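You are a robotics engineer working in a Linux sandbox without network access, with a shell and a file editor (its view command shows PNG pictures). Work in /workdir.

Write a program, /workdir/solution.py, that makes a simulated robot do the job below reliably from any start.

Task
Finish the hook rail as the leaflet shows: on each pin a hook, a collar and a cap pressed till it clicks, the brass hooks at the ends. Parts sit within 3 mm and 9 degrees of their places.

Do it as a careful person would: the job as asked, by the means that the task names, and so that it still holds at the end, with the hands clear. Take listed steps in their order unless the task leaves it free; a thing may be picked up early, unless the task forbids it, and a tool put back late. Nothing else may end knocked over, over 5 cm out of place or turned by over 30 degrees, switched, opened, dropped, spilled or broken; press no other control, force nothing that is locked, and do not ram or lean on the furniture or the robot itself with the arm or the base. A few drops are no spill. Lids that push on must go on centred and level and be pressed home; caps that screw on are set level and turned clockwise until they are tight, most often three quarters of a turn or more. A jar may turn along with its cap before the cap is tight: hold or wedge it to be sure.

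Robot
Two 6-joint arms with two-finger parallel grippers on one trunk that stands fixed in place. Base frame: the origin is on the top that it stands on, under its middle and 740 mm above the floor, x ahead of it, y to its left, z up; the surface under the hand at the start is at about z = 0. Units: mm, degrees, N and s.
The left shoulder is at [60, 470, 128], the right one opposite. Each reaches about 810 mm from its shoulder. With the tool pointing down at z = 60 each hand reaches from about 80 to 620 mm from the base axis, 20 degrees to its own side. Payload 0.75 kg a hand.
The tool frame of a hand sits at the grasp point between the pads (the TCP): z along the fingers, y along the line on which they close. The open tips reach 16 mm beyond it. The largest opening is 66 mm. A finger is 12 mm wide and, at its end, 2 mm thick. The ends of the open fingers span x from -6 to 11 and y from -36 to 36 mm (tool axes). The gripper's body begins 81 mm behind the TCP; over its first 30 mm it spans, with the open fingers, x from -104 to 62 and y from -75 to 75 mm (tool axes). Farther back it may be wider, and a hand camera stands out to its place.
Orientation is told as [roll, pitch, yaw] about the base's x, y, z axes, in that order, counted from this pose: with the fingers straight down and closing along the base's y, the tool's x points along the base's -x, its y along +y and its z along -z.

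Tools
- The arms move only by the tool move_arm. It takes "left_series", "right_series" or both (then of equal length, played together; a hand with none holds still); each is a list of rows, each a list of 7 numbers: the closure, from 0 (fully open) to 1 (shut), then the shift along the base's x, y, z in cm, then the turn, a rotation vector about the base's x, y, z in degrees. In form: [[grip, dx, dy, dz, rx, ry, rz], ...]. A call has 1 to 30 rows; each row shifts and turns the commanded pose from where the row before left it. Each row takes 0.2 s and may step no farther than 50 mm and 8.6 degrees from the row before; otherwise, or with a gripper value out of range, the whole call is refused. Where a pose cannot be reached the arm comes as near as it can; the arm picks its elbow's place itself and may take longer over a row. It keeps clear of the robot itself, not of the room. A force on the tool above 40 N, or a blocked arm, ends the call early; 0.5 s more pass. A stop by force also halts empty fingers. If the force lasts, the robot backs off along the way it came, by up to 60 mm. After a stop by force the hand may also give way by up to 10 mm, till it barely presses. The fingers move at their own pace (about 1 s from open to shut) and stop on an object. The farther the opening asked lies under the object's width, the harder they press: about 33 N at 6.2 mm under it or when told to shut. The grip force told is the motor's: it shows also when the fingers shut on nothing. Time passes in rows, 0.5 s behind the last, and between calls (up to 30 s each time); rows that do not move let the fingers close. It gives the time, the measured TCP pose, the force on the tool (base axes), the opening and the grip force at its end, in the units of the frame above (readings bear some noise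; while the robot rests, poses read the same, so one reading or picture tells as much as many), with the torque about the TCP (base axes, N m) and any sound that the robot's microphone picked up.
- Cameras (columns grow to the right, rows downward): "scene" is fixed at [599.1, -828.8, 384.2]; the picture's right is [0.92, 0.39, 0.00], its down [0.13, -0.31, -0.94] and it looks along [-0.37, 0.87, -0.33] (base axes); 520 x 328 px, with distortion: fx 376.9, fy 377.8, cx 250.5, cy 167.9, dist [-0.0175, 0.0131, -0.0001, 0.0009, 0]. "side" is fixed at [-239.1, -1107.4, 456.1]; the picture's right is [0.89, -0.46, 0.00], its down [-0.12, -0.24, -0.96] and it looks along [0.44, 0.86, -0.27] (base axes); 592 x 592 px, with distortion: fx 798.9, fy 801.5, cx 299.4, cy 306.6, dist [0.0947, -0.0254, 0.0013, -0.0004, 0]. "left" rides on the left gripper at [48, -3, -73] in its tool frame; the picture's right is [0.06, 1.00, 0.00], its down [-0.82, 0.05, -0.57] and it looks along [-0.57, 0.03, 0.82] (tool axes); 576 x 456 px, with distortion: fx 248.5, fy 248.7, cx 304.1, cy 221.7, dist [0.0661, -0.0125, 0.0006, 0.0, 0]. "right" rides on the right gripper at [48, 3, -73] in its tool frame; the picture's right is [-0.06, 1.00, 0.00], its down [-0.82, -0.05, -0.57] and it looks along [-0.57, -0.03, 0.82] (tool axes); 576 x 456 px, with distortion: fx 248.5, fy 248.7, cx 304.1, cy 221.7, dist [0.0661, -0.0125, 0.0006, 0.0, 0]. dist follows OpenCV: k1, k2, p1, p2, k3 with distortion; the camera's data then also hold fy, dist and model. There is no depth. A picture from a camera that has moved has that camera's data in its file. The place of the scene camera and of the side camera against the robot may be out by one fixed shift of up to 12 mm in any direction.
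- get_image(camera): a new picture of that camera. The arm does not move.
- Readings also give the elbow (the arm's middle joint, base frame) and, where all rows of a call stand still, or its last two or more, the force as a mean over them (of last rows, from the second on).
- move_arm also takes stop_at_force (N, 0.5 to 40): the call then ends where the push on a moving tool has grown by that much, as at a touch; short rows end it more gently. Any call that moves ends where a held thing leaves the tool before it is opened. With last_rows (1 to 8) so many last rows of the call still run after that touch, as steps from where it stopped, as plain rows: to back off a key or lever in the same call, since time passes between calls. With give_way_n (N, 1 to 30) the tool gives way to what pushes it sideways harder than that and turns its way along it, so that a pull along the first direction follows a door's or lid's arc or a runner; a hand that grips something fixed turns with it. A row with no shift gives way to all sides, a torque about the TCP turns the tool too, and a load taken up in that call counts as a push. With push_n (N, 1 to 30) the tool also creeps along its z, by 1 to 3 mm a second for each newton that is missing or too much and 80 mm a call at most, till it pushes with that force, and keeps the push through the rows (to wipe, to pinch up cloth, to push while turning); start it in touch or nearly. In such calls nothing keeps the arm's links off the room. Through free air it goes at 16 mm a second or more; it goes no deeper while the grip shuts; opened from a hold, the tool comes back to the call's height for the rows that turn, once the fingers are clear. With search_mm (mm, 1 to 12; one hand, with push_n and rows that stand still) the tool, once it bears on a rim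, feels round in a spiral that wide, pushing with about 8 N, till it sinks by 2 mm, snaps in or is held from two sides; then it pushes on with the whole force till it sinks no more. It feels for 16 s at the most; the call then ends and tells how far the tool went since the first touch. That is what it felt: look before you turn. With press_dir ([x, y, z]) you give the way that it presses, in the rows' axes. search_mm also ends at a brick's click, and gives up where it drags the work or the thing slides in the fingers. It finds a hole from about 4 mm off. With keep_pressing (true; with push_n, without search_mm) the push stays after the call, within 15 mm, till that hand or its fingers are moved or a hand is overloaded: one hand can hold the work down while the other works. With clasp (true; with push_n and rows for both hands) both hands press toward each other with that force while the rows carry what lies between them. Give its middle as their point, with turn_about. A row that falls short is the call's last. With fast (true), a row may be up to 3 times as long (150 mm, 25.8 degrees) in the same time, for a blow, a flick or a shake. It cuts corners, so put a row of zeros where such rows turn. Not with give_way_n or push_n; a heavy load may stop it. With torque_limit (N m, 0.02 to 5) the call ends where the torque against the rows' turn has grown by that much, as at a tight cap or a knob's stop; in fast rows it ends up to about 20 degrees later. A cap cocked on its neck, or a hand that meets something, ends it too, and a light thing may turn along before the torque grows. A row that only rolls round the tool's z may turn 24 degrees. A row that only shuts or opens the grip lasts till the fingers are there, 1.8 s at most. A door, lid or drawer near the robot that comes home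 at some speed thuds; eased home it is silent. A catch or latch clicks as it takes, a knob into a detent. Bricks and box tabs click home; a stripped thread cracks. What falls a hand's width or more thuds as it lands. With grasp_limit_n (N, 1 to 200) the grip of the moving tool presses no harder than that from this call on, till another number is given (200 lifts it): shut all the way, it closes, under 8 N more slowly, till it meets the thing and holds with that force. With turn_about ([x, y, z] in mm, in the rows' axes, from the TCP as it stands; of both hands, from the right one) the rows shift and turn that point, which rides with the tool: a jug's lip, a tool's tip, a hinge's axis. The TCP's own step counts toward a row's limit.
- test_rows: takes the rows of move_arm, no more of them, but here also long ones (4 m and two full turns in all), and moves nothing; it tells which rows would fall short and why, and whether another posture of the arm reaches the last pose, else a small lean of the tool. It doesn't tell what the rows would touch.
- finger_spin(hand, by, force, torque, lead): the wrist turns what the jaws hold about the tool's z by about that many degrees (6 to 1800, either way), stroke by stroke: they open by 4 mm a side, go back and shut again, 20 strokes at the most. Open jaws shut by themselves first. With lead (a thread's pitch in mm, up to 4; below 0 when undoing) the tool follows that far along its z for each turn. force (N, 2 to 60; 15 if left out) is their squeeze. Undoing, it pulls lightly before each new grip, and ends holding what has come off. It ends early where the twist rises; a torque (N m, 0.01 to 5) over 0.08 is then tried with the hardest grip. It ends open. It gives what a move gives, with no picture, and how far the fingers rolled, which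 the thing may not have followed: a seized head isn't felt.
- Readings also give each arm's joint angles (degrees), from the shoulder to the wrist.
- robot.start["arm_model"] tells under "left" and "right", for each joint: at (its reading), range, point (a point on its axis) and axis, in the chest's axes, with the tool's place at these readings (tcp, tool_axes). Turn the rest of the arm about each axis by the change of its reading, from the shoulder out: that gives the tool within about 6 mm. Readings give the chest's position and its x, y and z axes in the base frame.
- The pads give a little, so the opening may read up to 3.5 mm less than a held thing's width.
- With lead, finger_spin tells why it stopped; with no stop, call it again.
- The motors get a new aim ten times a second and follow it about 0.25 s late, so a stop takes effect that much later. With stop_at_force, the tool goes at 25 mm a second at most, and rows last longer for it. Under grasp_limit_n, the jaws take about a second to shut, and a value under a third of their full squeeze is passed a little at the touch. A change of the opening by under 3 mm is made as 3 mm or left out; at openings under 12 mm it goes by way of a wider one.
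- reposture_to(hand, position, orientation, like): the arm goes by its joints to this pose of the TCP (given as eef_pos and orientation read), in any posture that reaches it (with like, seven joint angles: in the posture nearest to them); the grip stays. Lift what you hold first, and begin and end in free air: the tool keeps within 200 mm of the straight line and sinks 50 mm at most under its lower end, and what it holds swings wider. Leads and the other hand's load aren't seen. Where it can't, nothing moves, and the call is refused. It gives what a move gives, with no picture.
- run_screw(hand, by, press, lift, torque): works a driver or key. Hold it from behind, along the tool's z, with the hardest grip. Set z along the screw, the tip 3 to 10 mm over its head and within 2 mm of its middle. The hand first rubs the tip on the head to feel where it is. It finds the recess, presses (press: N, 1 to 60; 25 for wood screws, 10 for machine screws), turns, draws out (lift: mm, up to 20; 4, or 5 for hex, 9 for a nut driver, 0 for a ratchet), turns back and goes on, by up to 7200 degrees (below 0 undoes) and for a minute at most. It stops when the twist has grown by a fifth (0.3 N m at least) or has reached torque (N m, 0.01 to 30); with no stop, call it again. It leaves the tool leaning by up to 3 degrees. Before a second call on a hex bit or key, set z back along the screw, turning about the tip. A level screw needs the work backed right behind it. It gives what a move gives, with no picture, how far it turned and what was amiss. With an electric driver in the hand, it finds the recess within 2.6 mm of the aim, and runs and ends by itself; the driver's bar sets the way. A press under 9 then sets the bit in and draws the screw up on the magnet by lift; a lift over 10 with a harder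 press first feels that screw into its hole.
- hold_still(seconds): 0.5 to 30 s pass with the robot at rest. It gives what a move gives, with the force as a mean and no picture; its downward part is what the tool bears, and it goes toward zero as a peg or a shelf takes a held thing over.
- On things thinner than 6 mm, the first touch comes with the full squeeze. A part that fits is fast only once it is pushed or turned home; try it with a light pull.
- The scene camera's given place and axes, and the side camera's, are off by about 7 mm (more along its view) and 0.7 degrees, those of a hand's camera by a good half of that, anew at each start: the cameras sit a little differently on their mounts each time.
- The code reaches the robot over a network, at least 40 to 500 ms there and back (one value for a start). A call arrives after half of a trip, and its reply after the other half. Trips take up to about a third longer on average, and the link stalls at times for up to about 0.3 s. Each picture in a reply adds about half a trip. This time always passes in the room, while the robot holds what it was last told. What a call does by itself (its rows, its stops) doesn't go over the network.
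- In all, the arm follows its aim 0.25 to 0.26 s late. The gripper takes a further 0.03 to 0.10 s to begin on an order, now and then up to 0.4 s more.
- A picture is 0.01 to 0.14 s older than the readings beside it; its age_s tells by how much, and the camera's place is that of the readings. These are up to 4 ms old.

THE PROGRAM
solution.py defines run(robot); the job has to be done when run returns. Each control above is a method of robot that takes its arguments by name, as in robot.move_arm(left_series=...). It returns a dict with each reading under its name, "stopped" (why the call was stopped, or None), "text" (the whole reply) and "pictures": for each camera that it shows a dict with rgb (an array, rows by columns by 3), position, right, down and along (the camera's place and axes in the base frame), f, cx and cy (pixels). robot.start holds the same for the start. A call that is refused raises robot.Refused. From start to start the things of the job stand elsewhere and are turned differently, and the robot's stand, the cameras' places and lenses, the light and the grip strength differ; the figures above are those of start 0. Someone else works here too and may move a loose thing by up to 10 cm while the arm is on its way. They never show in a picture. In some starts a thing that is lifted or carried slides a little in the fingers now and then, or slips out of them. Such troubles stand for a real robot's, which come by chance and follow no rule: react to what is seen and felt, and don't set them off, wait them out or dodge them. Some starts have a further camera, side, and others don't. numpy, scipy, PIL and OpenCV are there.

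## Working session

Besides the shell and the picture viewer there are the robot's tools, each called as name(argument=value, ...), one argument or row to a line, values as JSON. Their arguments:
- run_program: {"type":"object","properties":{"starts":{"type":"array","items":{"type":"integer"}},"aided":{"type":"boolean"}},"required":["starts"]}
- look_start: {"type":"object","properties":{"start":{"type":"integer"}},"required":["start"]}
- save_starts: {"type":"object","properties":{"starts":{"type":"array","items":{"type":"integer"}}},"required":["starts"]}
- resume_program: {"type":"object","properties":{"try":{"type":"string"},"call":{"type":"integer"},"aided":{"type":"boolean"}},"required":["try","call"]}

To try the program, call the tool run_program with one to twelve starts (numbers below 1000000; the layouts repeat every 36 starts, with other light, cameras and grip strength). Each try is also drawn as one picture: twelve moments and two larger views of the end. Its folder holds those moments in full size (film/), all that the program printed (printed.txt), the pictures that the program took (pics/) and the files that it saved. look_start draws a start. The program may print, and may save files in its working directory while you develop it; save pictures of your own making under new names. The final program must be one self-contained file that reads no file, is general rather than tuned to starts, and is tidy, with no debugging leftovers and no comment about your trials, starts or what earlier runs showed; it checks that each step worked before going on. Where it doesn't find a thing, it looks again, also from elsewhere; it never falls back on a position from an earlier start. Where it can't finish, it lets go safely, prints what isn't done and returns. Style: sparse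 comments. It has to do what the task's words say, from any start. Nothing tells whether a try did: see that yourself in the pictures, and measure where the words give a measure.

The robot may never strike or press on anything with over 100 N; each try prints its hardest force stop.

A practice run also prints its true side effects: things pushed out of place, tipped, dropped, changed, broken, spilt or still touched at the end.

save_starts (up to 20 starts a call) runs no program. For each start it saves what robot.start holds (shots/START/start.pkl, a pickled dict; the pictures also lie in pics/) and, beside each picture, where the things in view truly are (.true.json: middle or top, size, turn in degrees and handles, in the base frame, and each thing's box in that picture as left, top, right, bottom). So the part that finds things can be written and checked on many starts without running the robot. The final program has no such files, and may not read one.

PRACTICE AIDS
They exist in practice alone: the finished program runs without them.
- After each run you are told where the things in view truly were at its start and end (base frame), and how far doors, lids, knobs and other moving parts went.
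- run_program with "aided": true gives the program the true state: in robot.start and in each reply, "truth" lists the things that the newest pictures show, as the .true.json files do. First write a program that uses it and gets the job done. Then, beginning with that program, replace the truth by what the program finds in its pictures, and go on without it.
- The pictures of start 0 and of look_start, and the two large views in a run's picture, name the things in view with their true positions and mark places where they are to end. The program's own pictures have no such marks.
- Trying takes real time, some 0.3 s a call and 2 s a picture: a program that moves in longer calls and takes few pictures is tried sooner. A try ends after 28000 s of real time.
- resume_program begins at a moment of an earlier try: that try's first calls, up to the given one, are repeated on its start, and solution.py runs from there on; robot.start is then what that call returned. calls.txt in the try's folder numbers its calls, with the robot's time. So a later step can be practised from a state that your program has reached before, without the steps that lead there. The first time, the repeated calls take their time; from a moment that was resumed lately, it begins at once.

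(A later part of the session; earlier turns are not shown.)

```bash
cd /workdir; cat src/h_job.py
```

```text
class Missing(Exception):
    """No loose part of the kind was found."""


class Job:
    STEPS = ([(BRASS, 4), (BRASS, 0)] + [(STEEL, pin) for pin in (3, 2, 1)]
             + [(shape, pin) for shape in (COLLAR, CAP) for pin in range(5)])
    SIGN = {"left": 1, "right": -1}

    def __init__(self, robot):
        chest, model = np.round(robot.start["chest position"]), robot.start["arm_model"]
        self.calibration = Calibration({side: Chain(chest + model[side]["point"][1]) for side in self.SIGN})
        self.arms = [Arm(robot, side, self.calibration) for side in self.SIGN]
        self.arm = self.bench = self.load = None
        self.fitted, self.undone = [[] for _ in PINS], list(self.STEPS)
        self.random = np.random.default_rng(0)

    def on_pin(self, pin, height):
        return self.calibration.rail() @ Pose([*PINS[pin, :2], height])

    def fixtures(self):
        rail = self.calibration.rail()
        posts = [Part(shape, rail @ Pose([*place[:2], 0])) for shape, places in ((PIN, PINS), (STUD, STUDS))
                 for place in places]
        return posts + [Part(shape, self.on_pin(pin, shape.seat))
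                        for pin, shapes in enumerate(self.fitted) for shape in shapes]

    def room(self, without=None):
        loose = [part for part in self.bench.parts if part.rank > 0.33 and not (without and part.overlaps(without))]
        return Room(self.bench, self.fixtures() + loose)

    def home(self, arm):
        return hand_down([260, 400 * self.SIGN[arm.side], 230])

    def use(self, arm):
        if self.arm not in (arm, None):
            self.travel(self.home(self.arm))
        self.arm = arm

    def travel(self, goal):
        arm = self.arm
        hooks_about = not all(self.fitted)
        load = self.load.points if self.load else np.zeros((0, 3))
        across = self.room().route(arm, goal, load, 85 if hooks_about else 48)
        path = [arm.q]
        for pose, step in [(across[0], 18.0)] + [(pose, 35.0) for pose in across] + [(across[-1], 35.0), (goal, 18.0)]:
            path += arm.line(path[-1], arm.joints(pose), step)
        arm.follow(path[1:])
        for _ in range(2):
            miss = goal.minus(arm.pose)
            if np.linalg.norm(miss[:3]) < 7 and np.linalg.norm(miss[3:]) < 0.07:
                return
            arm.go(goal, step=15.0)
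        raise Trouble("the arm did not get to its place")

    def calibrate(self):
        left, right = self.arms
        right.go(self.home(right))
        for place in ([300, 60, 280], [290, 200, 280], [380, 130, 250], [240, 20, 250]):
            left.go(hand_down(place))
            if find_rail(self.calibration, left.look()):
                break
        else:
            raise Trouble("the rail was not found")
        for arm in self.arms:
            sign, seen = self.SIGN[arm.side], 0
            for _ in range(2):
                x, y = self.calibration.x[-3:-1] * [1, sign]
                end, middle = max(y + 160, 40), max(y + 80, 30)
                for ahead, aside, z, yaw, gap in ((10, end, 200, 0, 66), (20, middle, 105, 0, 66),
                                                  (-10, end, 115, -70, 46), (-20, end, 100, -180, 33),
                                                  (-5, middle, 105, -180, 16)):
                    arm.closure = 1 - gap / Arm.OPEN
                    arm.go(hand_down([x + ahead, sign * aside, z], np.radians(sign * yaw)))
                    view = arm.look()
                    seen += sight_rail(self.calibration, view, np.r_[PINS, STUDS])
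                    if gap < 40:
                        sight_fingers(self.calibration, view)
                arm.go(arm.pose.shifted(40 * UP), self.home(arm))
                trace("calibrated", arm.side, seen, self.calibration.x[-3:])
                if seen >= 15:
                    break
            else:
                raise Trouble("the rail's pins were not found")
        self.bench = Bench(self.calibration.rail(), [arm.chain.shoulder for arm in self.arms])

    def look_round(self):
        view = self.arm.look()
        self.bench.note(self.calibration, view, self.fixtures())
        return view

    def survey(self, places, enough=lambda: False, yaw=0.0):
        """Looks down on these places of the bench until enough has been seen."""
        for place in places:
            if enough():
                break
            arm = self.arms[int(place[1] < 0)]
            pose = hand_down([*place[:2], 170], yaw)
            pose = leaned(arm, pose.shifted(-15 * pose.R[:, 0]))
            if pose and self.room().tightness(pose.R, pose.p, Arm.OPEN, Arm.OPEN)[0] < CRAMPED:
                with suppress(Trouble):
                    self.use(arm)
                    arm.closure = 0.0
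                    self.travel(pose)
                    self.look_round()

    def stations(self, sides, ahead=(0, -140, 130)):
        rows = [[(x, y, 0) for x in (ahead if k % 2 == 0 else ahead[::-1])] for k, y in enumerate(sides)]
        return self.bench.frame(np.vstack(rows))

    def count(self, shape):
        return sum(part.shape is shape and part.rank > 0.5 for part in self.bench.parts)

    def search(self, shape, middle):
        """Looks for a part that has gone from this place, in widening circles."""
        had = self.count(shape)
        places = [middle + [dx, dy, 0] for dx, dy in ((0, 0), (-110, 0), (110, 0), (0, 150), (0, -150))]
        self.survey(places, lambda: self.count(shape) > had)

    def servers(self, shape, pin):
        """The arms that can bring this part to this pin, the nearer one first."""
        pose = self.on_pin(pin, shape.seat) @ shape.hold
        arms = sorted(self.arms, key=lambda arm: np.linalg.norm(arm.chain.shoulder - pose.p))
        return arms[:1] + [arm for arm in arms[1:] if reaches(arm, pose, 80.0) and arm.joints(pose)[2] > np.radians(56)]

    def inspect(self, hint, servers):
        """Has a close look at a part; gives it as it is, with the views of it, or None."""
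        place = hint.middle + 10 * UP
        arms = [arm for arm in servers if reaches(arm, facing(arm, place), 80.0)]
        arms += sorted((arm for arm in self.arms if arm not in arms and leaned(arm, facing(arm, place))),
                       key=lambda arm: np.linalg.norm(arm.chain.shoulder - place))
        part, views = None, []
        for extra in (20, 0, 0) if arms else ():
            self.use(arms[hint.failures // 2 % len(arms)])
            room, known = self.room(), part or hint
            heights = known.points[:, 2].max() + extra + np.array([45, 70, 110])
            poses = (room.viewpoint(self.arm, known.middle, height, views) for height in heights)
            pose = next(filter(None, poses), None)
            if pose is None:
                break
            self.arm.closure = 0.0
            self.travel(pose)
            views.append(self.look_round())
            if gone(known, views[-1]):
                part = None
                break
            known = next((seen for seen in self.bench.parts if seen.overlaps(known)), known)
            part = identify(self.calibration, self.bench, views, known)
            trace("inspect", self.arm.side, len(views), part)
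            if part.rank > (0.42 if len(views) > 1 else 0.68 if part.pose.R[2, 2] > 0.98 else 9):
                break
        self.bench.parts = [other for other in self.bench.parts if not other.overlaps(hint)]
        if part is None or part.rank < 0.38:
            self.bench.bare.append(hint.middle)
            return None, views
        part.failures, part.checked = hint.failures, True
        self.bench.enter(part)
        return part, views

    def find(self, shape, pin):
        """Finds a loose part of this kind and leaves the hand over it."""
        place = self.on_pin(pin, 0).p

        def order(part):
            if part.shape is shape and (part.checked or part.rank > 0.5):
                return 0, part.failures, np.linalg.norm(part.middle - place)
            return 1, -part.rank - 0.2 * (part.shape is shape)

        def likely(part):
            return part.shape is shape or BRASS not in (shape, part.shape) and not part.checked and part.score < 0.75

        for least, yaw in ((0.35, np.pi / 2), (0.3, -np.pi / 2), (0.2, None)):
            for _ in range(12):
                hints = [part for part in self.bench.parts if part.rank > least and likely(part)]
                if not hints:
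                    break
                hint = min(hints, key=order)
                part, views = self.inspect(hint, self.servers(shape, pin))
                if part and part.shape is shape:
                    return part, views
                if part is None and hint.rank > 0.5:
                    self.search(hint.shape, hint.middle)
            if yaw is not None:
                sign = 1 if isinstance(shape, Hook) else -1
                places = self.stations(sign * np.array([520, 380, 240, 100, -40, -180, -320, -460]), (-220, 0, 200))
                self.survey(places, lambda: self.count(shape), yaw * sign)
        raise Missing(shape.name)

    def fetch(self, shape, pin):
        part, views = self.find(shape, pin)
        room, arm, servers = self.room(part), self.arm, self.servers(shape, pin)
        part.failures += 1
        grasps = room.plain_grasps(arm, part) if part.failures < 3 else []
        grasp = grasps[0] if grasps else room.restaging(
            arm, part, servers[0], lambda: 0.4 * (part.failures - 1) * self.random.random())
        if grasp is None:
            raise Trouble("there is no room to grasp a " + shape.name)
        trace("grasp", bool(grasps), grasp)
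        arm.closure = 1 - grasp.opening / Arm.OPEN
        self.travel(grasp.pose.shifted(22 * approach(grasp.pose.R)))
        self.pick(part, grasp, views)

    def pick(self, part, grasp, views):
        arm = self.arm
        view = arm.look()
        self.bench.study(view)
        level = abs(part.pose.R[2]).max() > 0.985
        seen = rate(self.calibration, part.shape, views + [view], part.pose, not level)
        trace("hover", seen, seen.shares, seen.pose.minus(part.pose))
        if seen.shares[-1] < 0.45 * np.mean(part.shares) or np.linalg.norm(seen.middle - part.middle) > 10:
            raise Trouble("the part is not where it was")
        change = seen.pose @ part.pose.inv()
        R = about(2, turn_vector(change.R)[2]) @ grasp.pose.R
        goal = Pose(change(grasp.pose(grasp.point)) - R @ grasp.point, R)
        arm.go(goal.shifted(6 * approach(R)), step=10.0)
        arm.ease(goal, grasp.point)
        miss = arm.pose(grasp.point) - goal(grasp.point)
        if miss[2] < 5:
            miss = arm.trim(goal, grasp.point, 0.7)
        if np.abs(miss).max() > 2.5:
            raise Trouble("the fingers did not get down to the part")
        grasp.held = grasp.held.shifted(-(miss @ R) * [1, 0, 1])
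        arm.grip(0.0)
        trace("shut", miss, arm.gap, grasp.width)
        if not -4 < arm.gap - grasp.width < 2.5:
            arm.grip(grasp.opening)
            raise Trouble("the fingers did not close on the part")
        self.load = grasp
        self.bench.parts.remove(part)
        arm.go(goal.shifted(20 * UP), step=8.0)

    def weigh(self, view):
        """Sees how the part sits in the fingers and hides it in the view; tells whether it sits fit to mount."""
        load, camera, hook = self.load, view.pose, isinstance(self.load.shape, Hook)
        view.pose = view.mount
        narrow = np.diag(np.r_[1.2, 0.6, 0.7, 0.02, 0.03, 0.03] ** 2)
        wide = np.diag(np.r_[2.0, 0.6, 3.0, 0.02, 0.1, 0.03] ** 2)
        (pose,), (share,), _ = align(load.shape, [view], load.held, narrow)
        options = [(share + (0.12 if hook else 0.25), pose)]
        starts = [(x, 0, z, 0, pitch, 0) for x in (-3, 0, 3) for z in (0, 4) for pitch in (-0.17, 0, 0.17)]
        for start in starts if share < (0.8 if hook else 0.5) else ():
            (slid,), (found,), _ = align(load.shape, [view], moved(load.shape, load.held, np.array(start)), wide)
            options.append((found - 0.01 * np.linalg.norm(slid.minus(load.held)[:3]), slid))
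        merit, best = max(options, key=lambda option: option[0])
        trace("weigh", share, merit, best.minus(load.held) * np.r_[1, 1, 1, 57, 57, 57])
        if merit > 0.45:
            load.held = best
        load.shape.paint(view.hidden, view, load.held, 1, 3.0)
        view.pose = camera
        return merit > 0.55 and (hook or best is pose)

    def put_down(self, taker):
        arm, load = self.arm, self.load
        for look in (True, False):
            room = self.room()
            pose = room.release(arm, load, taker, room.spots(taker))[1]
            if pose is None:
                raise Trouble("there is no room to set the part down")
            if look or np.linalg.norm(pose.minus(arm.pose)[[0, 1, 5]] * [1, 1, 50]) > 20:
                self.travel(pose.shifted(50 * UP))
            if look:
                view = arm.look()
                self.weigh(view)
                self.bench.note(self.calibration, view, self.fixtures())
        arm.go(pose.shifted(5 * UP), step=10.0)
        arm.ease(pose.shifted(-0.5 * UP), load.point, free=False)
        if arm.pose(load.point)[2] > pose(load.point)[2] + 1:
            arm.ease(pose.shifted(-0.5 * UP), load.point, free=False)
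        trace("put", arm.pose(load.point) - pose(load.point), Part(load.shape, arm.pose @ load.held))
        self.let_go()
        self.bench.enter(Part(load.shape, arm.pose @ load.held, 0.6))
        arm.go(arm.pose.shifted(45 * UP), step=10.0)

    def let_go(self):
        self.arm.relax()
        opening, self.load = self.load.opening, None
        self.arm.grip(opening)

    def showing(self, view, shape, pin):
        """The pose at which a part appears on a pin, and the share of it that the view bears out."""
        pose = self.on_pin(pin, shape.seat)
        spread = self.calibration.apparent([view], pose.p, np.r_[1.5, 1.5, 0.5, 0.01, 0.01, 0.04])
        (seen,), (share,), _ = align(shape, [view], pose, spread)
        trace("  pin", pin, shape.name, share, seen.minus(pose) * np.r_[1, 1, 1, 57, 57, 57])
        return seen, share

    def sight(self, view, skipped=None):
        """Finds the rail anew by what is on it."""
        self.calibration.loosen_rail(0.2, 0.001)
        marks, known = [], []
        for pin, shapes in enumerate(self.fitted):
            if pin == skipped or not shapes:
                marks += [PINS[pin], STUDS[pin]] * (pin != skipped)
            elif np.linalg.norm((self.on_pin(pin, 0).p - view.pose.p)[:2]) < 140:
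                shape = shapes[-1]
                seen, share = self.showing(view, shape, pin)
                if share > 0.45:
                    known.append([*PINS[pin, :2], shape.seat + shape.crown, *view.project(seen(shape.crown * UP))])
        used = sight_rail(self.calibration, view, np.reshape(marks, (-1, 3)), known)
        trace("sight", used, self.calibration.x[-3:] * [1, 1, 57])

    def mounting(self, pin, height):
        """The tool's pose that holds the load over a pin at this height."""
        shape, held = self.load.shape, self.load.held
        if isinstance(shape, Round):
            held = Pose(held.p, turn(np.cross(-UP, held.R[:, 2])) @ shape.hold.R)
        return self.on_pin(pin, height) @ held.inv()

    def can_mount(self, pin):
        load = self.load
        off = load.held.minus(load.shape.hold.inv())
        lean = np.linalg.norm(load.held.R[:, 2] + UP if isinstance(load.shape, Round) else off[3:])
        return (self.arm in self.servers(load.shape, pin) and load.failures < 3 and lean < 0.2
                and np.abs(off[:3]).max() < 4.5 and reaches(self.arm, self.mounting(pin, load.shape.seat), 30.0))

    def mount(self, pin):
        """Puts the load on a pin and lets go; tells whether it is home."""
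        arm, load, shape = self.arm, self.load, self.load.shape
        self.travel(self.mounting(pin, 32 if isinstance(shape, Hook) else 58))
        view = arm.look()
        if not (self.weigh(view) and self.can_mount(pin)):
            load.failures += 3
            raise Trouble("the part has slid in the fingers")
        self.sight(view, pin if isinstance(shape, Hook) else None)
        load.failures += 1
        arm.heard = ""
        try:
            self.thread(pin)
            if shape is CAP:
                self.click(load.held.p)
        except Trouble:
            if not (shape is CAP and arm.clicked):
                raise
        clicked = shape is CAP and arm.clicked
        self.let_go()
        self.fitted[pin].append(shape)
        with suppress(Trouble):
            arm.go(arm.pose.shifted(30 * UP), step=8.0)
        if not self.confirm(pin) and not clicked:
            self.fitted[pin].pop()
            self.search(shape, self.on_pin(pin, 0).p)
            raise Trouble("the part is not on its pin")
        return shape is not CAP or clicked or any(self.push_home(pin) for _ in range(3))

    def thread(self, pin):
        """Brings the load's hole over the pin and feels it down to its seat."""
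        arm, shape, point = self.arm, self.load.shape, self.load.held.p
        foot, over = self.on_pin(pin, 0).p, self.mounting(pin, 23.5)
        arm.go(over.shifted(6 * UP), step=10.0)
        arm.ease(over, point)
        miss = arm.trim(over, point, 0.6, 1.5)
        trace("over", arm.pose(point) - foot)
        if np.hypot(*miss[:2]) > 1.8 or miss[2] > 4:
            raise Trouble("the hand did not settle over the pin")
        self.calibration.loosen_rail(1.2, 0.008)
        entered = arm.feel_down(foot, point, 17.0, 18.8, (0.8, 1.4, 2.0, 2.6))
        off = (arm.pose(point) - foot) * [1, 1, 0]
        trace("entered", entered, arm.pose(point) - foot)
        if not entered or np.linalg.norm(off) > 3.5:
            raise Trouble("the part did not go onto its pin")
        rest = shape.seat + (shape is CAP)
        arm.go(self.mounting(pin, rest).shifted(off), step=4.0, free=False)
        seated = arm.feel_down(foot + off, point, rest - 3, rest + 2.4, (0.6, 1.2))
        trace("seated", seated, arm.pose(point) - foot)
        if not seated or np.linalg.norm((arm.pose(point) - foot)[:2]) > 4.2:
            raise Trouble("the part did not go down its pin")

    def click(self, point):
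        """Presses ever harder till the cap clicks, or the fingers slide on it."""
        arm = self.arm
        q, start = arm.q, arm.pose(point)[2]
        for force in (9, 13, 17, 21, 25, 30, 35):
            if arm.clicked or arm.pose(point)[2] < start - 4.5:
                break
            arm.press(q, point, force)
            trace("press", force, arm.pose(point)[2] - start, arm.reply[arm.side + "_contact_force"], arm.heard)

    def push_home(self, pin):
        """Presses a cap that stands on its pin with the shut fingertips; tells whether it clicked."""
        arm, point = self.arm, np.array([3.25, 0, 16])
        top = self.on_pin(pin, CAP.seat + CAP.crown + 1)
        goal = top @ Pose(point, CAP.hold.R).inv()
        with suppress(Trouble):
            arm.go(goal.shifted(14 * UP), step=8.0)
            arm.grip(0.0)
            arm.go(goal.shifted(5 * UP), step=4.0)
            arm.trim(goal.shifted(3 * UP), point, 0.6)
            arm.feel_down(top.p, point, -2.5, 0.0, ())
            self.click(point)
            arm.relax()
        with suppress(Trouble):
            arm.go(goal.shifted(20 * UP), step=8.0, free=False)
        return arm.clicked

    def confirm(self, pin):
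        """Looks, from up to two places, whether the top part of a pin is there."""
        shape = self.fitted[pin][-1]
        for again in (False, True):
            if again:
                self.arm.closure = 0.0
                with suppress(Trouble):
                    self.travel(self.on_pin(pin, 85) @ Pose([-25, 0, 0], CAP.hold.R))
            view = self.arm.look()
            needed = max(0.4, self.showing(view, COLLAR, pin)[1]) if shape is CAP else 0.55
            if self.showing(view, shape, pin)[1] > needed:
                self.sight(view)
                return True
        return False

    def recover(self):
        arm, load = self.arm, self.load
        place = arm.pose.p
        lost = load and arm.gap < max(load.width - 4.5, 0.3)
        if lost:
            self.load = None
        elif not load and arm.closure > 0.9:
            arm.grip(30.0)
        up = leaned(arm, arm.pose.shifted(min(max(110 - place[2], 0), 45) * UP))
        arm.go(up or arm.pose, step=10.0, free=False)
        if lost:
            self.search(load.shape, place)

    def fit(self, shape, pin):
        """Brings a part onto a pin; tells whether it is home."""
        troubled = False
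        for _ in range(16):
            try:
                if troubled:
                    troubled = False
                    self.recover()
                if not self.load:
                    self.fetch(shape, pin)
                if self.load.shape is shape and self.can_mount(pin):
                    return self.mount(pin)
                self.put_down(self.servers(shape, pin)[0])
            except Trouble as trouble:
                trace("TROUBLE", trouble)
                troubled = True
        return False

    def work(self):
        self.calibrate()
        self.survey(self.stations((230, 430)))
        self.survey(self.stations((-230, -430)))
        trace("survey", *self.bench.parts)
        for shape, pin in self.STEPS:
            trace("=====", shape.name, pin)
            ready = len(self.fitted[pin]) == {COLLAR: 1, CAP: 2}.get(shape, 0)
            with suppress(Missing):
                if ready and self.fit(shape, pin):
                    self.undone.remove((shape, pin))

    def withdraw(self):
        """Sets down what is still held and takes the hands clear."""
        for _ in range(3 if self.arm else 0):
            with suppress(Trouble):
                if self.load:
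                    self.recover()
                if self.load:
                    self.put_down(self.arm)
                return self.travel(self.home(self.arm))


def run(robot):
    job = Job(robot)
    try:
        job.work()
    except Trouble as trouble:
        print("Stopped:", trouble)
    job.withdraw()
    for shape, pin in job.undone:
        print(f"Not done: {shape.name} on pin {pin + 1}")
    if not job.undone:
        print("The hook rail is finished.")
```

```bash
cd /workdir; cat src/f_arm.py src/g_planner.py
```

```text
class Trouble(Exception):
    """A move or a step did not come out as it should."""


class Slack:
    """Learns how far each joint's aim has to lead the joint against sag and friction.
    Per joint: sag, friction, friction under load, and local changes of sag and friction;
    then the offset between the aim as reckoned here and the robot's own."""
    PRIOR = np.radians([[0, 0.15, 0], [-0.13, 0.5, 0.08], [-0.11, 0.3, 0.08],
                        [0, 0.22, 0], [0, 0.2, 0], [0, 0.18, 0]])
    SPREAD = np.radians([[0, 0.06, 0], [0.03, 0.12, 0.02], [0.05, 0.15, 0.02],
                         [0, 0.06, 0], [0, 0.06, 0], [0, 0.06, 0]])
    LOCAL = np.radians([[0.12, 0.05], [0.2, 0.1], [0.22, 0.12], [0.12, 0.05], [0.15, 0.05], [0.15, 0.05]])
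    OFFSET = np.r_[1.5, 1.5, 4.0, np.radians([1.0, 1.0, 0.3])]

    def __init__(self, chain):
        self.chain = chain
        self.x = np.r_[self.PRIOR.ravel(), np.zeros(18)]
        self.P = np.diag(np.r_[self.SPREAD.ravel(), self.LOCAL.ravel(), self.OFFSET] ** 2)

    def terms(self, q, way):
        g, H = self.chain.weights(q), np.zeros((6, 36))
        for j in range(6):
            H[j, 3 * j:3 * j + 3] = g[j], way[j], way[j] * abs(g[j])
            H[j, 18 + 2 * j:20 + 2 * j] = 1, way[j]
        H[:, 30:] = np.linalg.pinv(self.chain.jacobian(q))
        H[:, 33:] = H[:, 33:] @ self.chain.forward(q).R
        return H

    def lead(self, q, way):
        return self.terms(q, way) @ self.x

    def forget(self, travel):
        keep = np.ones(36)
        keep[18:30] = np.repeat(np.exp(-0.03 - np.degrees(travel + 0.3 * travel.max()) / 12), 2)
        self.x *= keep
        self.P *= np.outer(keep, keep)
        self.P[18:30, 18:30] += np.diag((1 - keep[18:30] ** 2) * self.LOCAL.ravel() ** 2)

    def lose_offset(self):
        self.x[30:], self.P[30:], self.P[:, 30:] = 0, 0, 0
        self.P[30:, 30:] = np.diag((2 * self.OFFSET) ** 2)

    def learn(self, q, way, lead, noise):
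        H = self.terms(q, way)
        for j in np.flatnonzero(way):
            spread = H[j] @ self.P @ H[j] + noise[j] ** 2
            miss = lead[j] - H[j] @ self.x
            gain = self.P @ H[j] / max(spread, miss ** 2 / 9)
            self.x += gain * miss
            self.P -= np.outer(gain, H[j] @ self.P)


class Arm:
    OPEN = 66.0
    GIVE = np.radians(0.16) / 1000

    def __init__(self, robot, side, calibration):
        self.robot, self.side, self.calibration = robot, side, calibration
        self.chain = calibration.chains[side]
        self.slack = Slack(self.chain)
        self.closure, self.heard = 0.0, ""
        self.take(robot.start)
        self.aim = self.read.shifted([0, 0, 8])

    def take(self, reply):
        R = Rotation.from_euler("xyz", reply[self.side + "_orientation"], degrees=True).as_matrix()
        self.read = Pose(reply[self.side + "_eef_pos"], R @ DOWN)
        self.q = self.chain.inverse(self.read)
        self.gap = reply[self.side + "_finger_gap"]
        self.reply = reply

    @property
    def pose(self):
        return self.calibration.tool(self.side, self.q)

    @property
    def clicked(self):
        return "snap" in self.heard or "click" in self.heard

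    def joints(self, pose):
        return self.calibration.joints(self.side, pose)

    def margin(self, pose):
        return self.chain.margin(self.joints(pose))

    def jacobian(self, q, point):
        J = self.chain.jacobian(q + self.calibration.bias(self.side, q))
        J[:3] += np.cross(J[3:].T, self.calibration.tool(self.side, q).R @ point).T
        return J

    def look(self):
        view = View(self.robot.get_image(camera=self.side)["pictures"][self.side], self.side, self.q, self.gap)
        self.calibration.place(view)
        return view

    def play(self, aims):
        rows = []
        for aim in aims:
            step = aim.minus(self.aim)
            n = int(max(np.linalg.norm(step[:3]) / 48, np.degrees(np.linalg.norm(step[3:])) / 8.3)) + 1
            rows += [[self.closure, *(step[:3] / n / 10), *np.degrees(step[3:] / n)]] * n
            self.aim = aim
        for batch in np.array_split(rows, (len(rows) + 29) // 30):
            try:
                self.take(self.robot.move_arm(**{self.side + "_series": batch.tolist()}))
                self.heard += str(self.reply.get("heard") or "")
                stopped = self.reply["stopped"]
            except self.robot.Refused:
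                stopped = "a move was refused"
            if stopped:
                self.slack.lose_offset()
                self.aim = self.chain.forward(self.q + self.slack.lead(self.q, np.zeros(6)))
                raise Trouble(stopped)

    def follow(self, path, free=True):
        """Runs through the joint angles, then eases the aims back so that the joints stay put."""
        start, travel = self.q, np.abs(np.diff([self.q, *path], axis=0)).sum(0)
        self.slack.forget(travel)
        aims, last, way, pace = [], self.q, np.zeros(6), np.zeros(6)
        for q in path:
            moving = np.abs(q - last) > np.radians(0.02)
            way, pace = np.where(moving, np.sign(q - last), way), np.abs(q - last)
            last = np.where(moving, q, last)
            lead = self.slack.lead(q, way)
            aims.append(self.chain.forward(q + lead))
        rest = self.slack.lead(q, 0 * way)
        self.play(aims + aims[-1:] * 2 + [self.chain.forward(q + rest)])
        if free:
            went = np.sign(self.q - start)
            crept = (went != way) & (np.abs(self.q - start) > np.radians(0.12)) & (travel < np.radians(0.7))
            self.slack.learn(self.q, np.where(crept, went, way), q + np.where(crept, rest, lead) - self.q,
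                             np.radians(0.05) + 0.02 * pace)

    def line(self, q0, q1, step):
        a, b = self.chain.forward(q0), self.chain.forward(q1)
        swing = max(np.abs(q1 - q0)[3:].max(), np.linalg.norm(b.minus(a)[3:]))
        n = int(max(np.linalg.norm(b.p - a.p) / step, np.degrees(swing) / 7.5)) + 1
        path = []
        for t in np.arange(1, n + 1) / n:
            mixed = q0 + t * (q1 - q0)
            q = self.chain.inverse(Pose(a.p + t * (b.p - a.p), self.chain.forward(mixed).R))
            path.append(q if self.chain.margin(q) > -2 and abs(q[5] - mixed[5]) < 1 else mixed)
        return path

    def go(self, *poses, step=35.0, free=True):
        path = [self.q]
        for pose in poses:
            path += self.line(path[-1], self.joints(pose), step)
        self.follow(path[1:], free)

    def ease(self, goal, point=(0, 0, 0), joints=(1, 3, 4, 5), step=4.0, free=True):
        """Brings a point of the tool to its place in the goal with few joints, for less stick-slip."""
        q, joints = self.q.copy(), list(joints)
        weights = np.r_[1, 1, float(1 in joints), 5, 5, 50]
        for _ in range(3):
            tool = self.calibration.tool(self.side, q)
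            J = self.jacobian(q, point)
            miss = np.r_[goal(point) - tool(point), goal.minus(tool)[3:]]
            q[joints] += np.linalg.lstsq(J[:, joints] * weights[:, None], miss * weights, rcond=None)[0]
        if np.abs(q - self.q)[5] < np.radians(0.3):
            q[5] = self.q[5]
        n = int(np.linalg.norm(goal(point) - self.pose(point)) / step) + 1
        self.follow([self.q + (q - self.q) * t / n for t in range(1, n + 1)], free)

    def trim(self, goal, point, within, height=1.0):
        """Corrects the place of a point of the tool, growing more lenient; gives what remains."""
        for lenience in (1.0, 1.0, 1.3, 1.6, 2.0, 2.4):
            miss = goal(point) - self.pose(point)
            lean = np.degrees(np.linalg.norm(goal.minus(self.pose)[3:]))
            if lean > 2.0 * lenience or np.hypot(*miss[:2]) > 5:
                self.go(goal, step=8)
            elif abs(miss[2]) > height * lenience:
                self.ease(goal, point)
            elif np.hypot(*miss[:2]) > within * lenience:
                self.ease(goal, point, (3, 4, 5))
            else:
                break
        return self.pose(point) - goal(point)

    def feel_down(self, origin, point, depth, enough, radii):
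        """Sinks a point of the tool toward a depth over the origin; while something holds it up
        above the height that is enough, it circles with the wrist. Tells whether it got there."""
        q, J = self.q.copy(), self.jacobian(self.q, point)
        q[1] += (depth - (self.pose(point) - origin)[2]) / J[2, 1]
        self.follow([(self.q + q) / 2, q], False)
        off = (self.pose(point) - origin)[:2]
        for radius in radii:
            if (self.pose(point) - origin)[2] < enough:
                break
            path = np.tile(q, (11, 1))
            angles = np.arange(11) * np.pi / 5
            path[:, 3:5] += np.linalg.solve(J[:2, 3:5], (radius * np.c_[np.cos(angles), np.sin(angles)] - off).T).T
            self.follow(list(path), False)
        return (self.pose(point) - origin)[2] < enough

    def press(self, q, point, force):
        """Leads the shoulder and the elbow from q by as much as a downward force bends them."""
        bend = -self.GIVE * force * self.jacobian(q, point)[2] * [0, 1, 1, 0, 0, 0]
        self.follow([q + 0.85 * bend, q + bend], False)

    def relax(self):
        self.follow([self.q], False)

    def grip(self, gap):
        self.closure = 1 - gap / self.OPEN
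        self.play([self.aim] * 2)


def lofted(sections, spacing):
    """Points on a body that is given by rectangles: z, x from, x to, y from, y to."""
    sections, points = np.array(sections, float), []
    depths = np.linspace(sections[0, 0], sections[-1, 0], int(np.ptp(sections[:, 0]) / spacing) + 2)
    for z in depths:
        x0, x1, y0, y1 = (np.interp(-z, -sections[:, 0], column) for column in sections.T[1:])
        xs, ys = (np.linspace(a, b, int((b - a) / spacing) + 2) for a, b in ((x0, x1), (y0, y1)))
        points += [(x, y, z) for x in xs for y in ys if z == depths[0] or x in (x0, x1) or y in (y0, y1)]
    return np.array(points)


TIP = lofted([(16, -1.6, 8.1, 0, 2), (-20, -14.5, 15.5, 3.6, 17.5)], 4.5)
LINK = lofted([(-20, -14.5, 15.5, 3.6, 17.5), (-45, -28, 25, 3, 25), (-81, -30, 30, 0, 42)], 16)
BODY = np.vstack([lofted([(-81, -30, 30, -75, 75), (-125, -40, 40, -75, 75), (-150, -45, 45, -45, 45),
                          (-240, -50, 50, -50, 50)], 22),
                  lofted([(-73, 40, 63, -15, 15), (-100, 30, 63, -15, 15)], 16),
                  lofted([(-95, -104, -30, -25, 25), (-125, -118, -30, -25, 25)], 18)])
ATTITUDES = np.array([about(0, roll) @ about(1, pitch) @ DOWN for roll in np.radians([0, -4, 4, -8, 8])
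                      for pitch in np.radians(np.arange(-55, 56, 2.5))])
CRAMPED = 7.0


def jaws(points, gap):
    one = points + [0, gap / 2, 0]
    return np.r_[one, one * [1, -1, 1]]


def hull(gap):
    return np.r_[jaws(LINK, gap), BODY]


def pad_margin(points, length=22.0):
    """How far inside the finger's outline, up to this length, points of the tool frame lie."""
    x, back = points[..., 0], 16 - points[..., 2]
    return np.min([back, length - back, 0.94 * (x + 1.6 + 0.358 * back), 0.98 * (8.1 + 0.205 * back - x)], 0)


def snags(points, gap):
    """Whether points of the tool frame lie in the way of fingers that are this far apart."""
    aside = np.abs(points[..., 1]) - gap / 2
    return ((pad_margin(points, 60.0) > -2) & (aside > 0) & (aside < 20)).any(-1)


def approach(R):
    """The steepest way out that runs along the fingers' faces."""
    return unit(UP - R[2, 1] * R[:, 1])


def reaches(arm, pose, rise=40.0):
    return min(arm.margin(pose), arm.margin(pose.shifted(rise * UP))) > 4


def facing(arm, place):
    """The hand straight down at a place, with the wrist in the middle of its range."""
    x, y, _ = place - arm.chain.shoulder
    return hand_down(place, np.arctan2(y, x))


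def leaned(arm, pose, rise=0.0):
    """The pose, leaning outward as far as it takes to reach it, or None."""
    axis = unit(np.cross(pose.p - arm.chain.shoulder, UP))
    poses = (Pose(pose.p, turn(axis * angle) @ pose.R) for angle in np.radians([0, 5, 10, 15, 22, 30]))
    return next((pose for pose in poses if reaches(arm, pose, rise)), None)


class Grasp:
    """A pinch of a part: the tool's pose, the pinched point in the tool and the part in the tool."""

    def __init__(self, part, pose, point, width, opening, cost):
        self.shape, self.pose, self.point, self.held = part.shape, pose, np.array(point), pose.inv() @ part.pose
        self.width, self.opening, self.cost = width, opening, cost
        self.failures = 0

    @property
    def points(self):
        return self.held(self.shape.points)


class Room:
    """Plans grasps, releases and routes that clear the bench and the given parts."""

    def __init__(self, bench, parts):
        relief = bench.relief(parts)
        self.bench, self.parts = bench, parts
        self.grown = [cv2.dilate(relief, disc(size)) for size in (3, 7, 11)]

    def clearance(self, points, growth):
        return (points[..., 2] - self.grown[growth][self.bench.index(points)]).min(-1)

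    def tightness(self, R, places, width, opening):
        """The cost of having the hand at each place; infinite where it would touch something."""
        places = np.reshape(places, (-1, 1, 3))
        body = hull(opening) @ R.T + places
        free = self.clearance(body, 1) > 2
        if not free.any():
            return np.full(len(free), np.inf)
        tips = np.r_[jaws(TIP, opening), jaws(TIP, width)] @ R.T + places
        near, far = self.clearance(tips, 0), self.clearance(body, 2)
        cost = (0.4 * np.clip(2.4 - near, 0, None) + 0.6 * (self.clearance(tips, 1) < 0)
                + 0.3 * (self.clearance(tips, 2) < 0) + np.where(far > 4, 0.04 * np.clip(18 - far, 0, None), CRAMPED))
        return np.where((near > 0.5) & free, cost, np.inf)

    def plain_grasps(self, arm, part):
        """Grasps from straight above, as they are needed to put a part on its pin."""
        shape, found = part.shape, []
        if part.pose.R[2, 2] < 0.98:
            return found
        yaw = np.arctan2(part.pose.R[1, 0], part.pose.R[0, 0])
        for spin in np.radians(np.arange(0, 360, 15)) if isinstance(shape, Round) else [0.0]:
            level = Part(shape, Pose(part.pose.p, about(2, yaw + spin)))
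            pose = level.pose @ shape.hold
            for opening, cost in ((36.0, 0.0), (shape.width + 12, 0.4)) if reaches(arm, pose) else ():
                cost += self.tightness(pose.R, pose.p, shape.width, opening)[0]
                cost += 0.1 * abs(arm.joints(pose)[5] - arm.q[5])
                found.append(Grasp(level, pose, [3.25, 0, 13], shape.width, opening, cost))
        return sorted((grasp for grasp in found if grasp.cost < CRAMPED), key=lambda grasp: grasp.cost)

    def grasps(self, arm, part):
        """Every way to pinch a part, with the hand leaning as far as there is room."""
        found = []
        points = np.array([(x, 0, z) for x in (-2, 0.5, 3.25, 6, 8.5) for z in (15, 13.5, 12, 10, 7)])
        for centre, axis, width, contacts in part.shape.pinches(part.pose.R):
            axis, centre = part.pose.R @ axis, part.pose(centre)
            if abs(axis[2]) > 0.65:
                continue
            z = unit(axis[2] * axis - UP)
            for y in (axis, -axis):
                for pitch in np.radians(np.arange(-55, 56, 5)):
                    R = np.c_[np.cross(y, z), y, z] @ about(1, pitch)
                    if not reaches(arm, Pose(centre - R @ points[12], R)):
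                        continue
                    margins = pad_margin((part.pose(contacts) - centre) @ R + points[:, None, None]).max(2).min(1)
                    base = np.where(margins > 1.4, 0.5 * np.clip(4 - margins, 0, None), np.inf)
                    base += 0.4 * abs(pitch) + abs(axis[2]) + 0.7 * (width < 6)
                    inside = (part.points - centre) @ R + points[:, None]
                    base[snags(inside, width + 2)] = np.inf
                    passing = np.concatenate([inside - out * approach(R) @ R for out in (8, 16, 24)], 1)
                    for opening, cost in ((width + 16, 0.0), (width + 9, 0.5)) if base.min() < np.inf else ():
                        places = centre - points @ R.T
                        costs = self.tightness(R, places, width, opening)
                        if abs(axis[2]) > 0.1:
                            costs = np.maximum(costs, self.tightness(R, places + 22 * approach(R), opening, opening))
                        costs += np.where(snags(passing, opening - 5), np.inf, base + cost)
                        for k in np.argsort(costs)[:3]:
                            if costs[k] < np.inf:
                                found.append(Grasp(part, Pose(places[k], R), points[k], width, opening, costs[k]))
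        return found

    def landings(self, grasp):
        """Attitudes in which to let go over a flat top, best first:
        cost, the tool's turn, its height over the top and whether the part will stand."""
        shape, ups = grasp.shape, ATTITUDES[:, 2]
        lowest = (grasp.points @ ups.T).min(0) - shape.skin
        tips = (jaws(TIP[:12], grasp.opening) @ ups.T).min(0)
        heights = np.max([-lowest, 1.2 - tips, 8 - (hull(grasp.opening) @ ups.T).min(0)], 0)
        drops = heights + lowest
        standing, lying = shape.tilts(ups @ grasp.held.R)
        stands = standing < 0.6 * shape.topples
        costs = np.where(stands, 2 * standing / shape.topples, np.where(lying < 0.45, 6 + lying, np.inf))
        costs += drops * np.where(stands, 0.1 / shape.topples, 0.1) + 0.4 * np.arccos(-ups[:, 2])
        costs[drops > 9] = np.inf
        return [(costs[k], ATTITUDES[k], heights[k], stands[k]) for k in np.argsort(costs)[:4] if costs[k] < np.inf]

    def spots(self, taker):
        """Free places on the board with their costs, best where both arms reach."""
        grid = [(x, y, BOARD_TOP) for x in (-135, -110, -85) for y in range(-400, 401, 25)]
        places = self.bench.frame(grid)
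        costs = np.abs(places[:, 1]) / 150 + np.abs(np.array(grid)[:, 0] + 110) / 150
        costs += [0 if reaches(taker, facing(taker, place + 20 * UP), 100.0) else 3 for place in places]
        for part in self.parts:
            gaps = np.linalg.norm((places[:, None] - part.points[::4])[..., :2], axis=2).min(1)
            costs += np.clip(55 - gaps, 0, None) / 8
        return [(costs[k], places[k]) for k in np.argsort(costs)[:12]]

    def release(self, arm, grasp, taker, spots):
        """Cost and pose of the best release from which the taker can go on."""
        shape, options = grasp.shape, []
        for cost, attitude, height, stands in self.landings(grasp):
            for yaw in np.radians(np.arange(0, 360, 15)):
                R = about(2, yaw) @ attitude
                for extra, place in spots:
                    pose = Pose(place - R @ grasp.held(shape.middle) * [1, 1, 0] + height * UP, R)
                    extra += 0.002 * np.linalg.norm(pose.p - arm.pose.p)
                    rest = R @ grasp.held.R
                    if not stands:
                        toward = rest[:, 2] @ unit((arm.chain.shoulder - place) * [1, 1, 0])
                        extra += 1 - (abs(toward) if shape is COLLAR else toward)
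                    elif isinstance(shape, Hook):
                        extra += 0.3 * (1 - rest[0, 0])
                    options.append((cost + extra, pose, stands))
        best = np.inf, None
        for cost, pose, stands in sorted(options, key=lambda option: option[0]):
            if cost > best[0]:
                break
            if reaches(arm, pose, 70.0):
                if stands and isinstance(shape, Hook):
                    rest = pose @ grasp.held
                    again = Pose(rest.p, about(2, np.arctan2(rest.R[1, 0], rest.R[0, 0]))) @ shape.hold
                    cost += 2 * (taker.margin(again) < 15)
                cost += self.tightness(pose.R, pose.p + 2 * UP, grasp.width, grasp.opening)[0]
                cost += 0.05 * abs(arm.joints(pose)[5] - arm.q[5])
                best = min(best, (cost, pose), key=lambda option: option[0])
        return best

    def restaging(self, arm, part, taker, scatter):
        """The best grasp for setting a part down anew, upright if that can be done, or None."""
        spots, options = self.spots(taker), []
        for grasp in self.grasps(arm, part):
            for cost, *_ in self.landings(grasp)[:1]:
                grasp.cost += scatter()
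                options.append((grasp.cost + cost, grasp))
        best = np.inf, None
        for least, grasp in sorted(options, key=lambda option: option[0])[:25]:
            if least < best[0] - 0.7:
                total = grasp.cost + self.release(arm, grasp, taker, spots)[0]
                best = min(best, (total, grasp), key=lambda option: option[0])
        return best[1]

    def viewpoint(self, arm, point, height, earlier):
        """A pose from which the hand's camera sees a point well, and otherwise than before."""
        options = []
        for yaw in np.radians(np.arange(0, 360, 20)):
            for back, aside in ((0, 0), (25, 0), (20, 45), (20, -45)):
                pose = leaned(arm, hand_down([*point[:2], height], yaw) @ Pose([-back, aside, 0]))
                tightness = self.tightness(pose.R, pose.p - 8 * UP, Arm.OPEN, Arm.OPEN)[0] if pose else np.inf
                if tightness >= CRAMPED:
                    continue
                sight = unit(pose([48, 0, -73]) - point)
                ray = point - 5 * UP + np.outer(np.arange(2, 90, 2.0), sight)
                cost = tightness + 0.5 * (self.bench.fixed[self.bench.index(ray)] > ray[:, 2]).sum()
                cost += 0.15 * abs(arm.joints(pose)[5] - arm.q[5]) + 3 * (1 + pose.R[2, 2]) + (back + abs(aside)) / 120
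                for view in earlier:
                    cost += 6 * max(0.0, 0.4 - np.linalg.norm(sight - unit(view.pose.p - point)))
                options.append((cost, pose))
        return min(options, key=lambda option: option[0], default=(np.inf, None))[1]

    def route(self, arm, goal, load, lowest):
        """Poses that lead up, across and down to the goal, as low as clears everything."""
        cloud = np.r_[jaws(TIP[::3], max(arm.gap, Arm.OPEN * (1 - arm.closure))), hull(arm.gap), load]

        def lifted(pose, level):
            pose = pose.shifted(max(level - pose(cloud)[:, 2].min(), 0) * UP)
            inward = unit((arm.chain.shoulder - pose.p) * [1, 1, 0])
            poses = [pose.shifted(inward * shift) for shift in range(0, 100, 5)]
            return next((pose for pose in poses if arm.margin(pose) > 2), pose)

        def drawn_in(pose):
            return pose.shifted([min(self.bench.frame.p[0] - 30 - pose.p[0], 0), 0, 0])

        best = -np.inf, None
        for level in [level for level in (48, 66, 85, 106, 130, 160) if level >= lowest]:
            first, last = lifted(arm.pose, level), lifted(goal, level)
            for poses in ([first, last], [first, drawn_in(first), drawn_in(last), last]):
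                path = [q for a, b in zip(poses, poses[1:]) for q in arm.line(arm.joints(a), arm.joints(b), 15.0)]
                clear = min(self.clearance(arm.calibration.tool(arm.side, q)(cloud), 2) for q in path)
                best = max(best, (clear, poses), key=lambda option: option[0])
                if clear > 11:
                    return poses
        return best[1]
```

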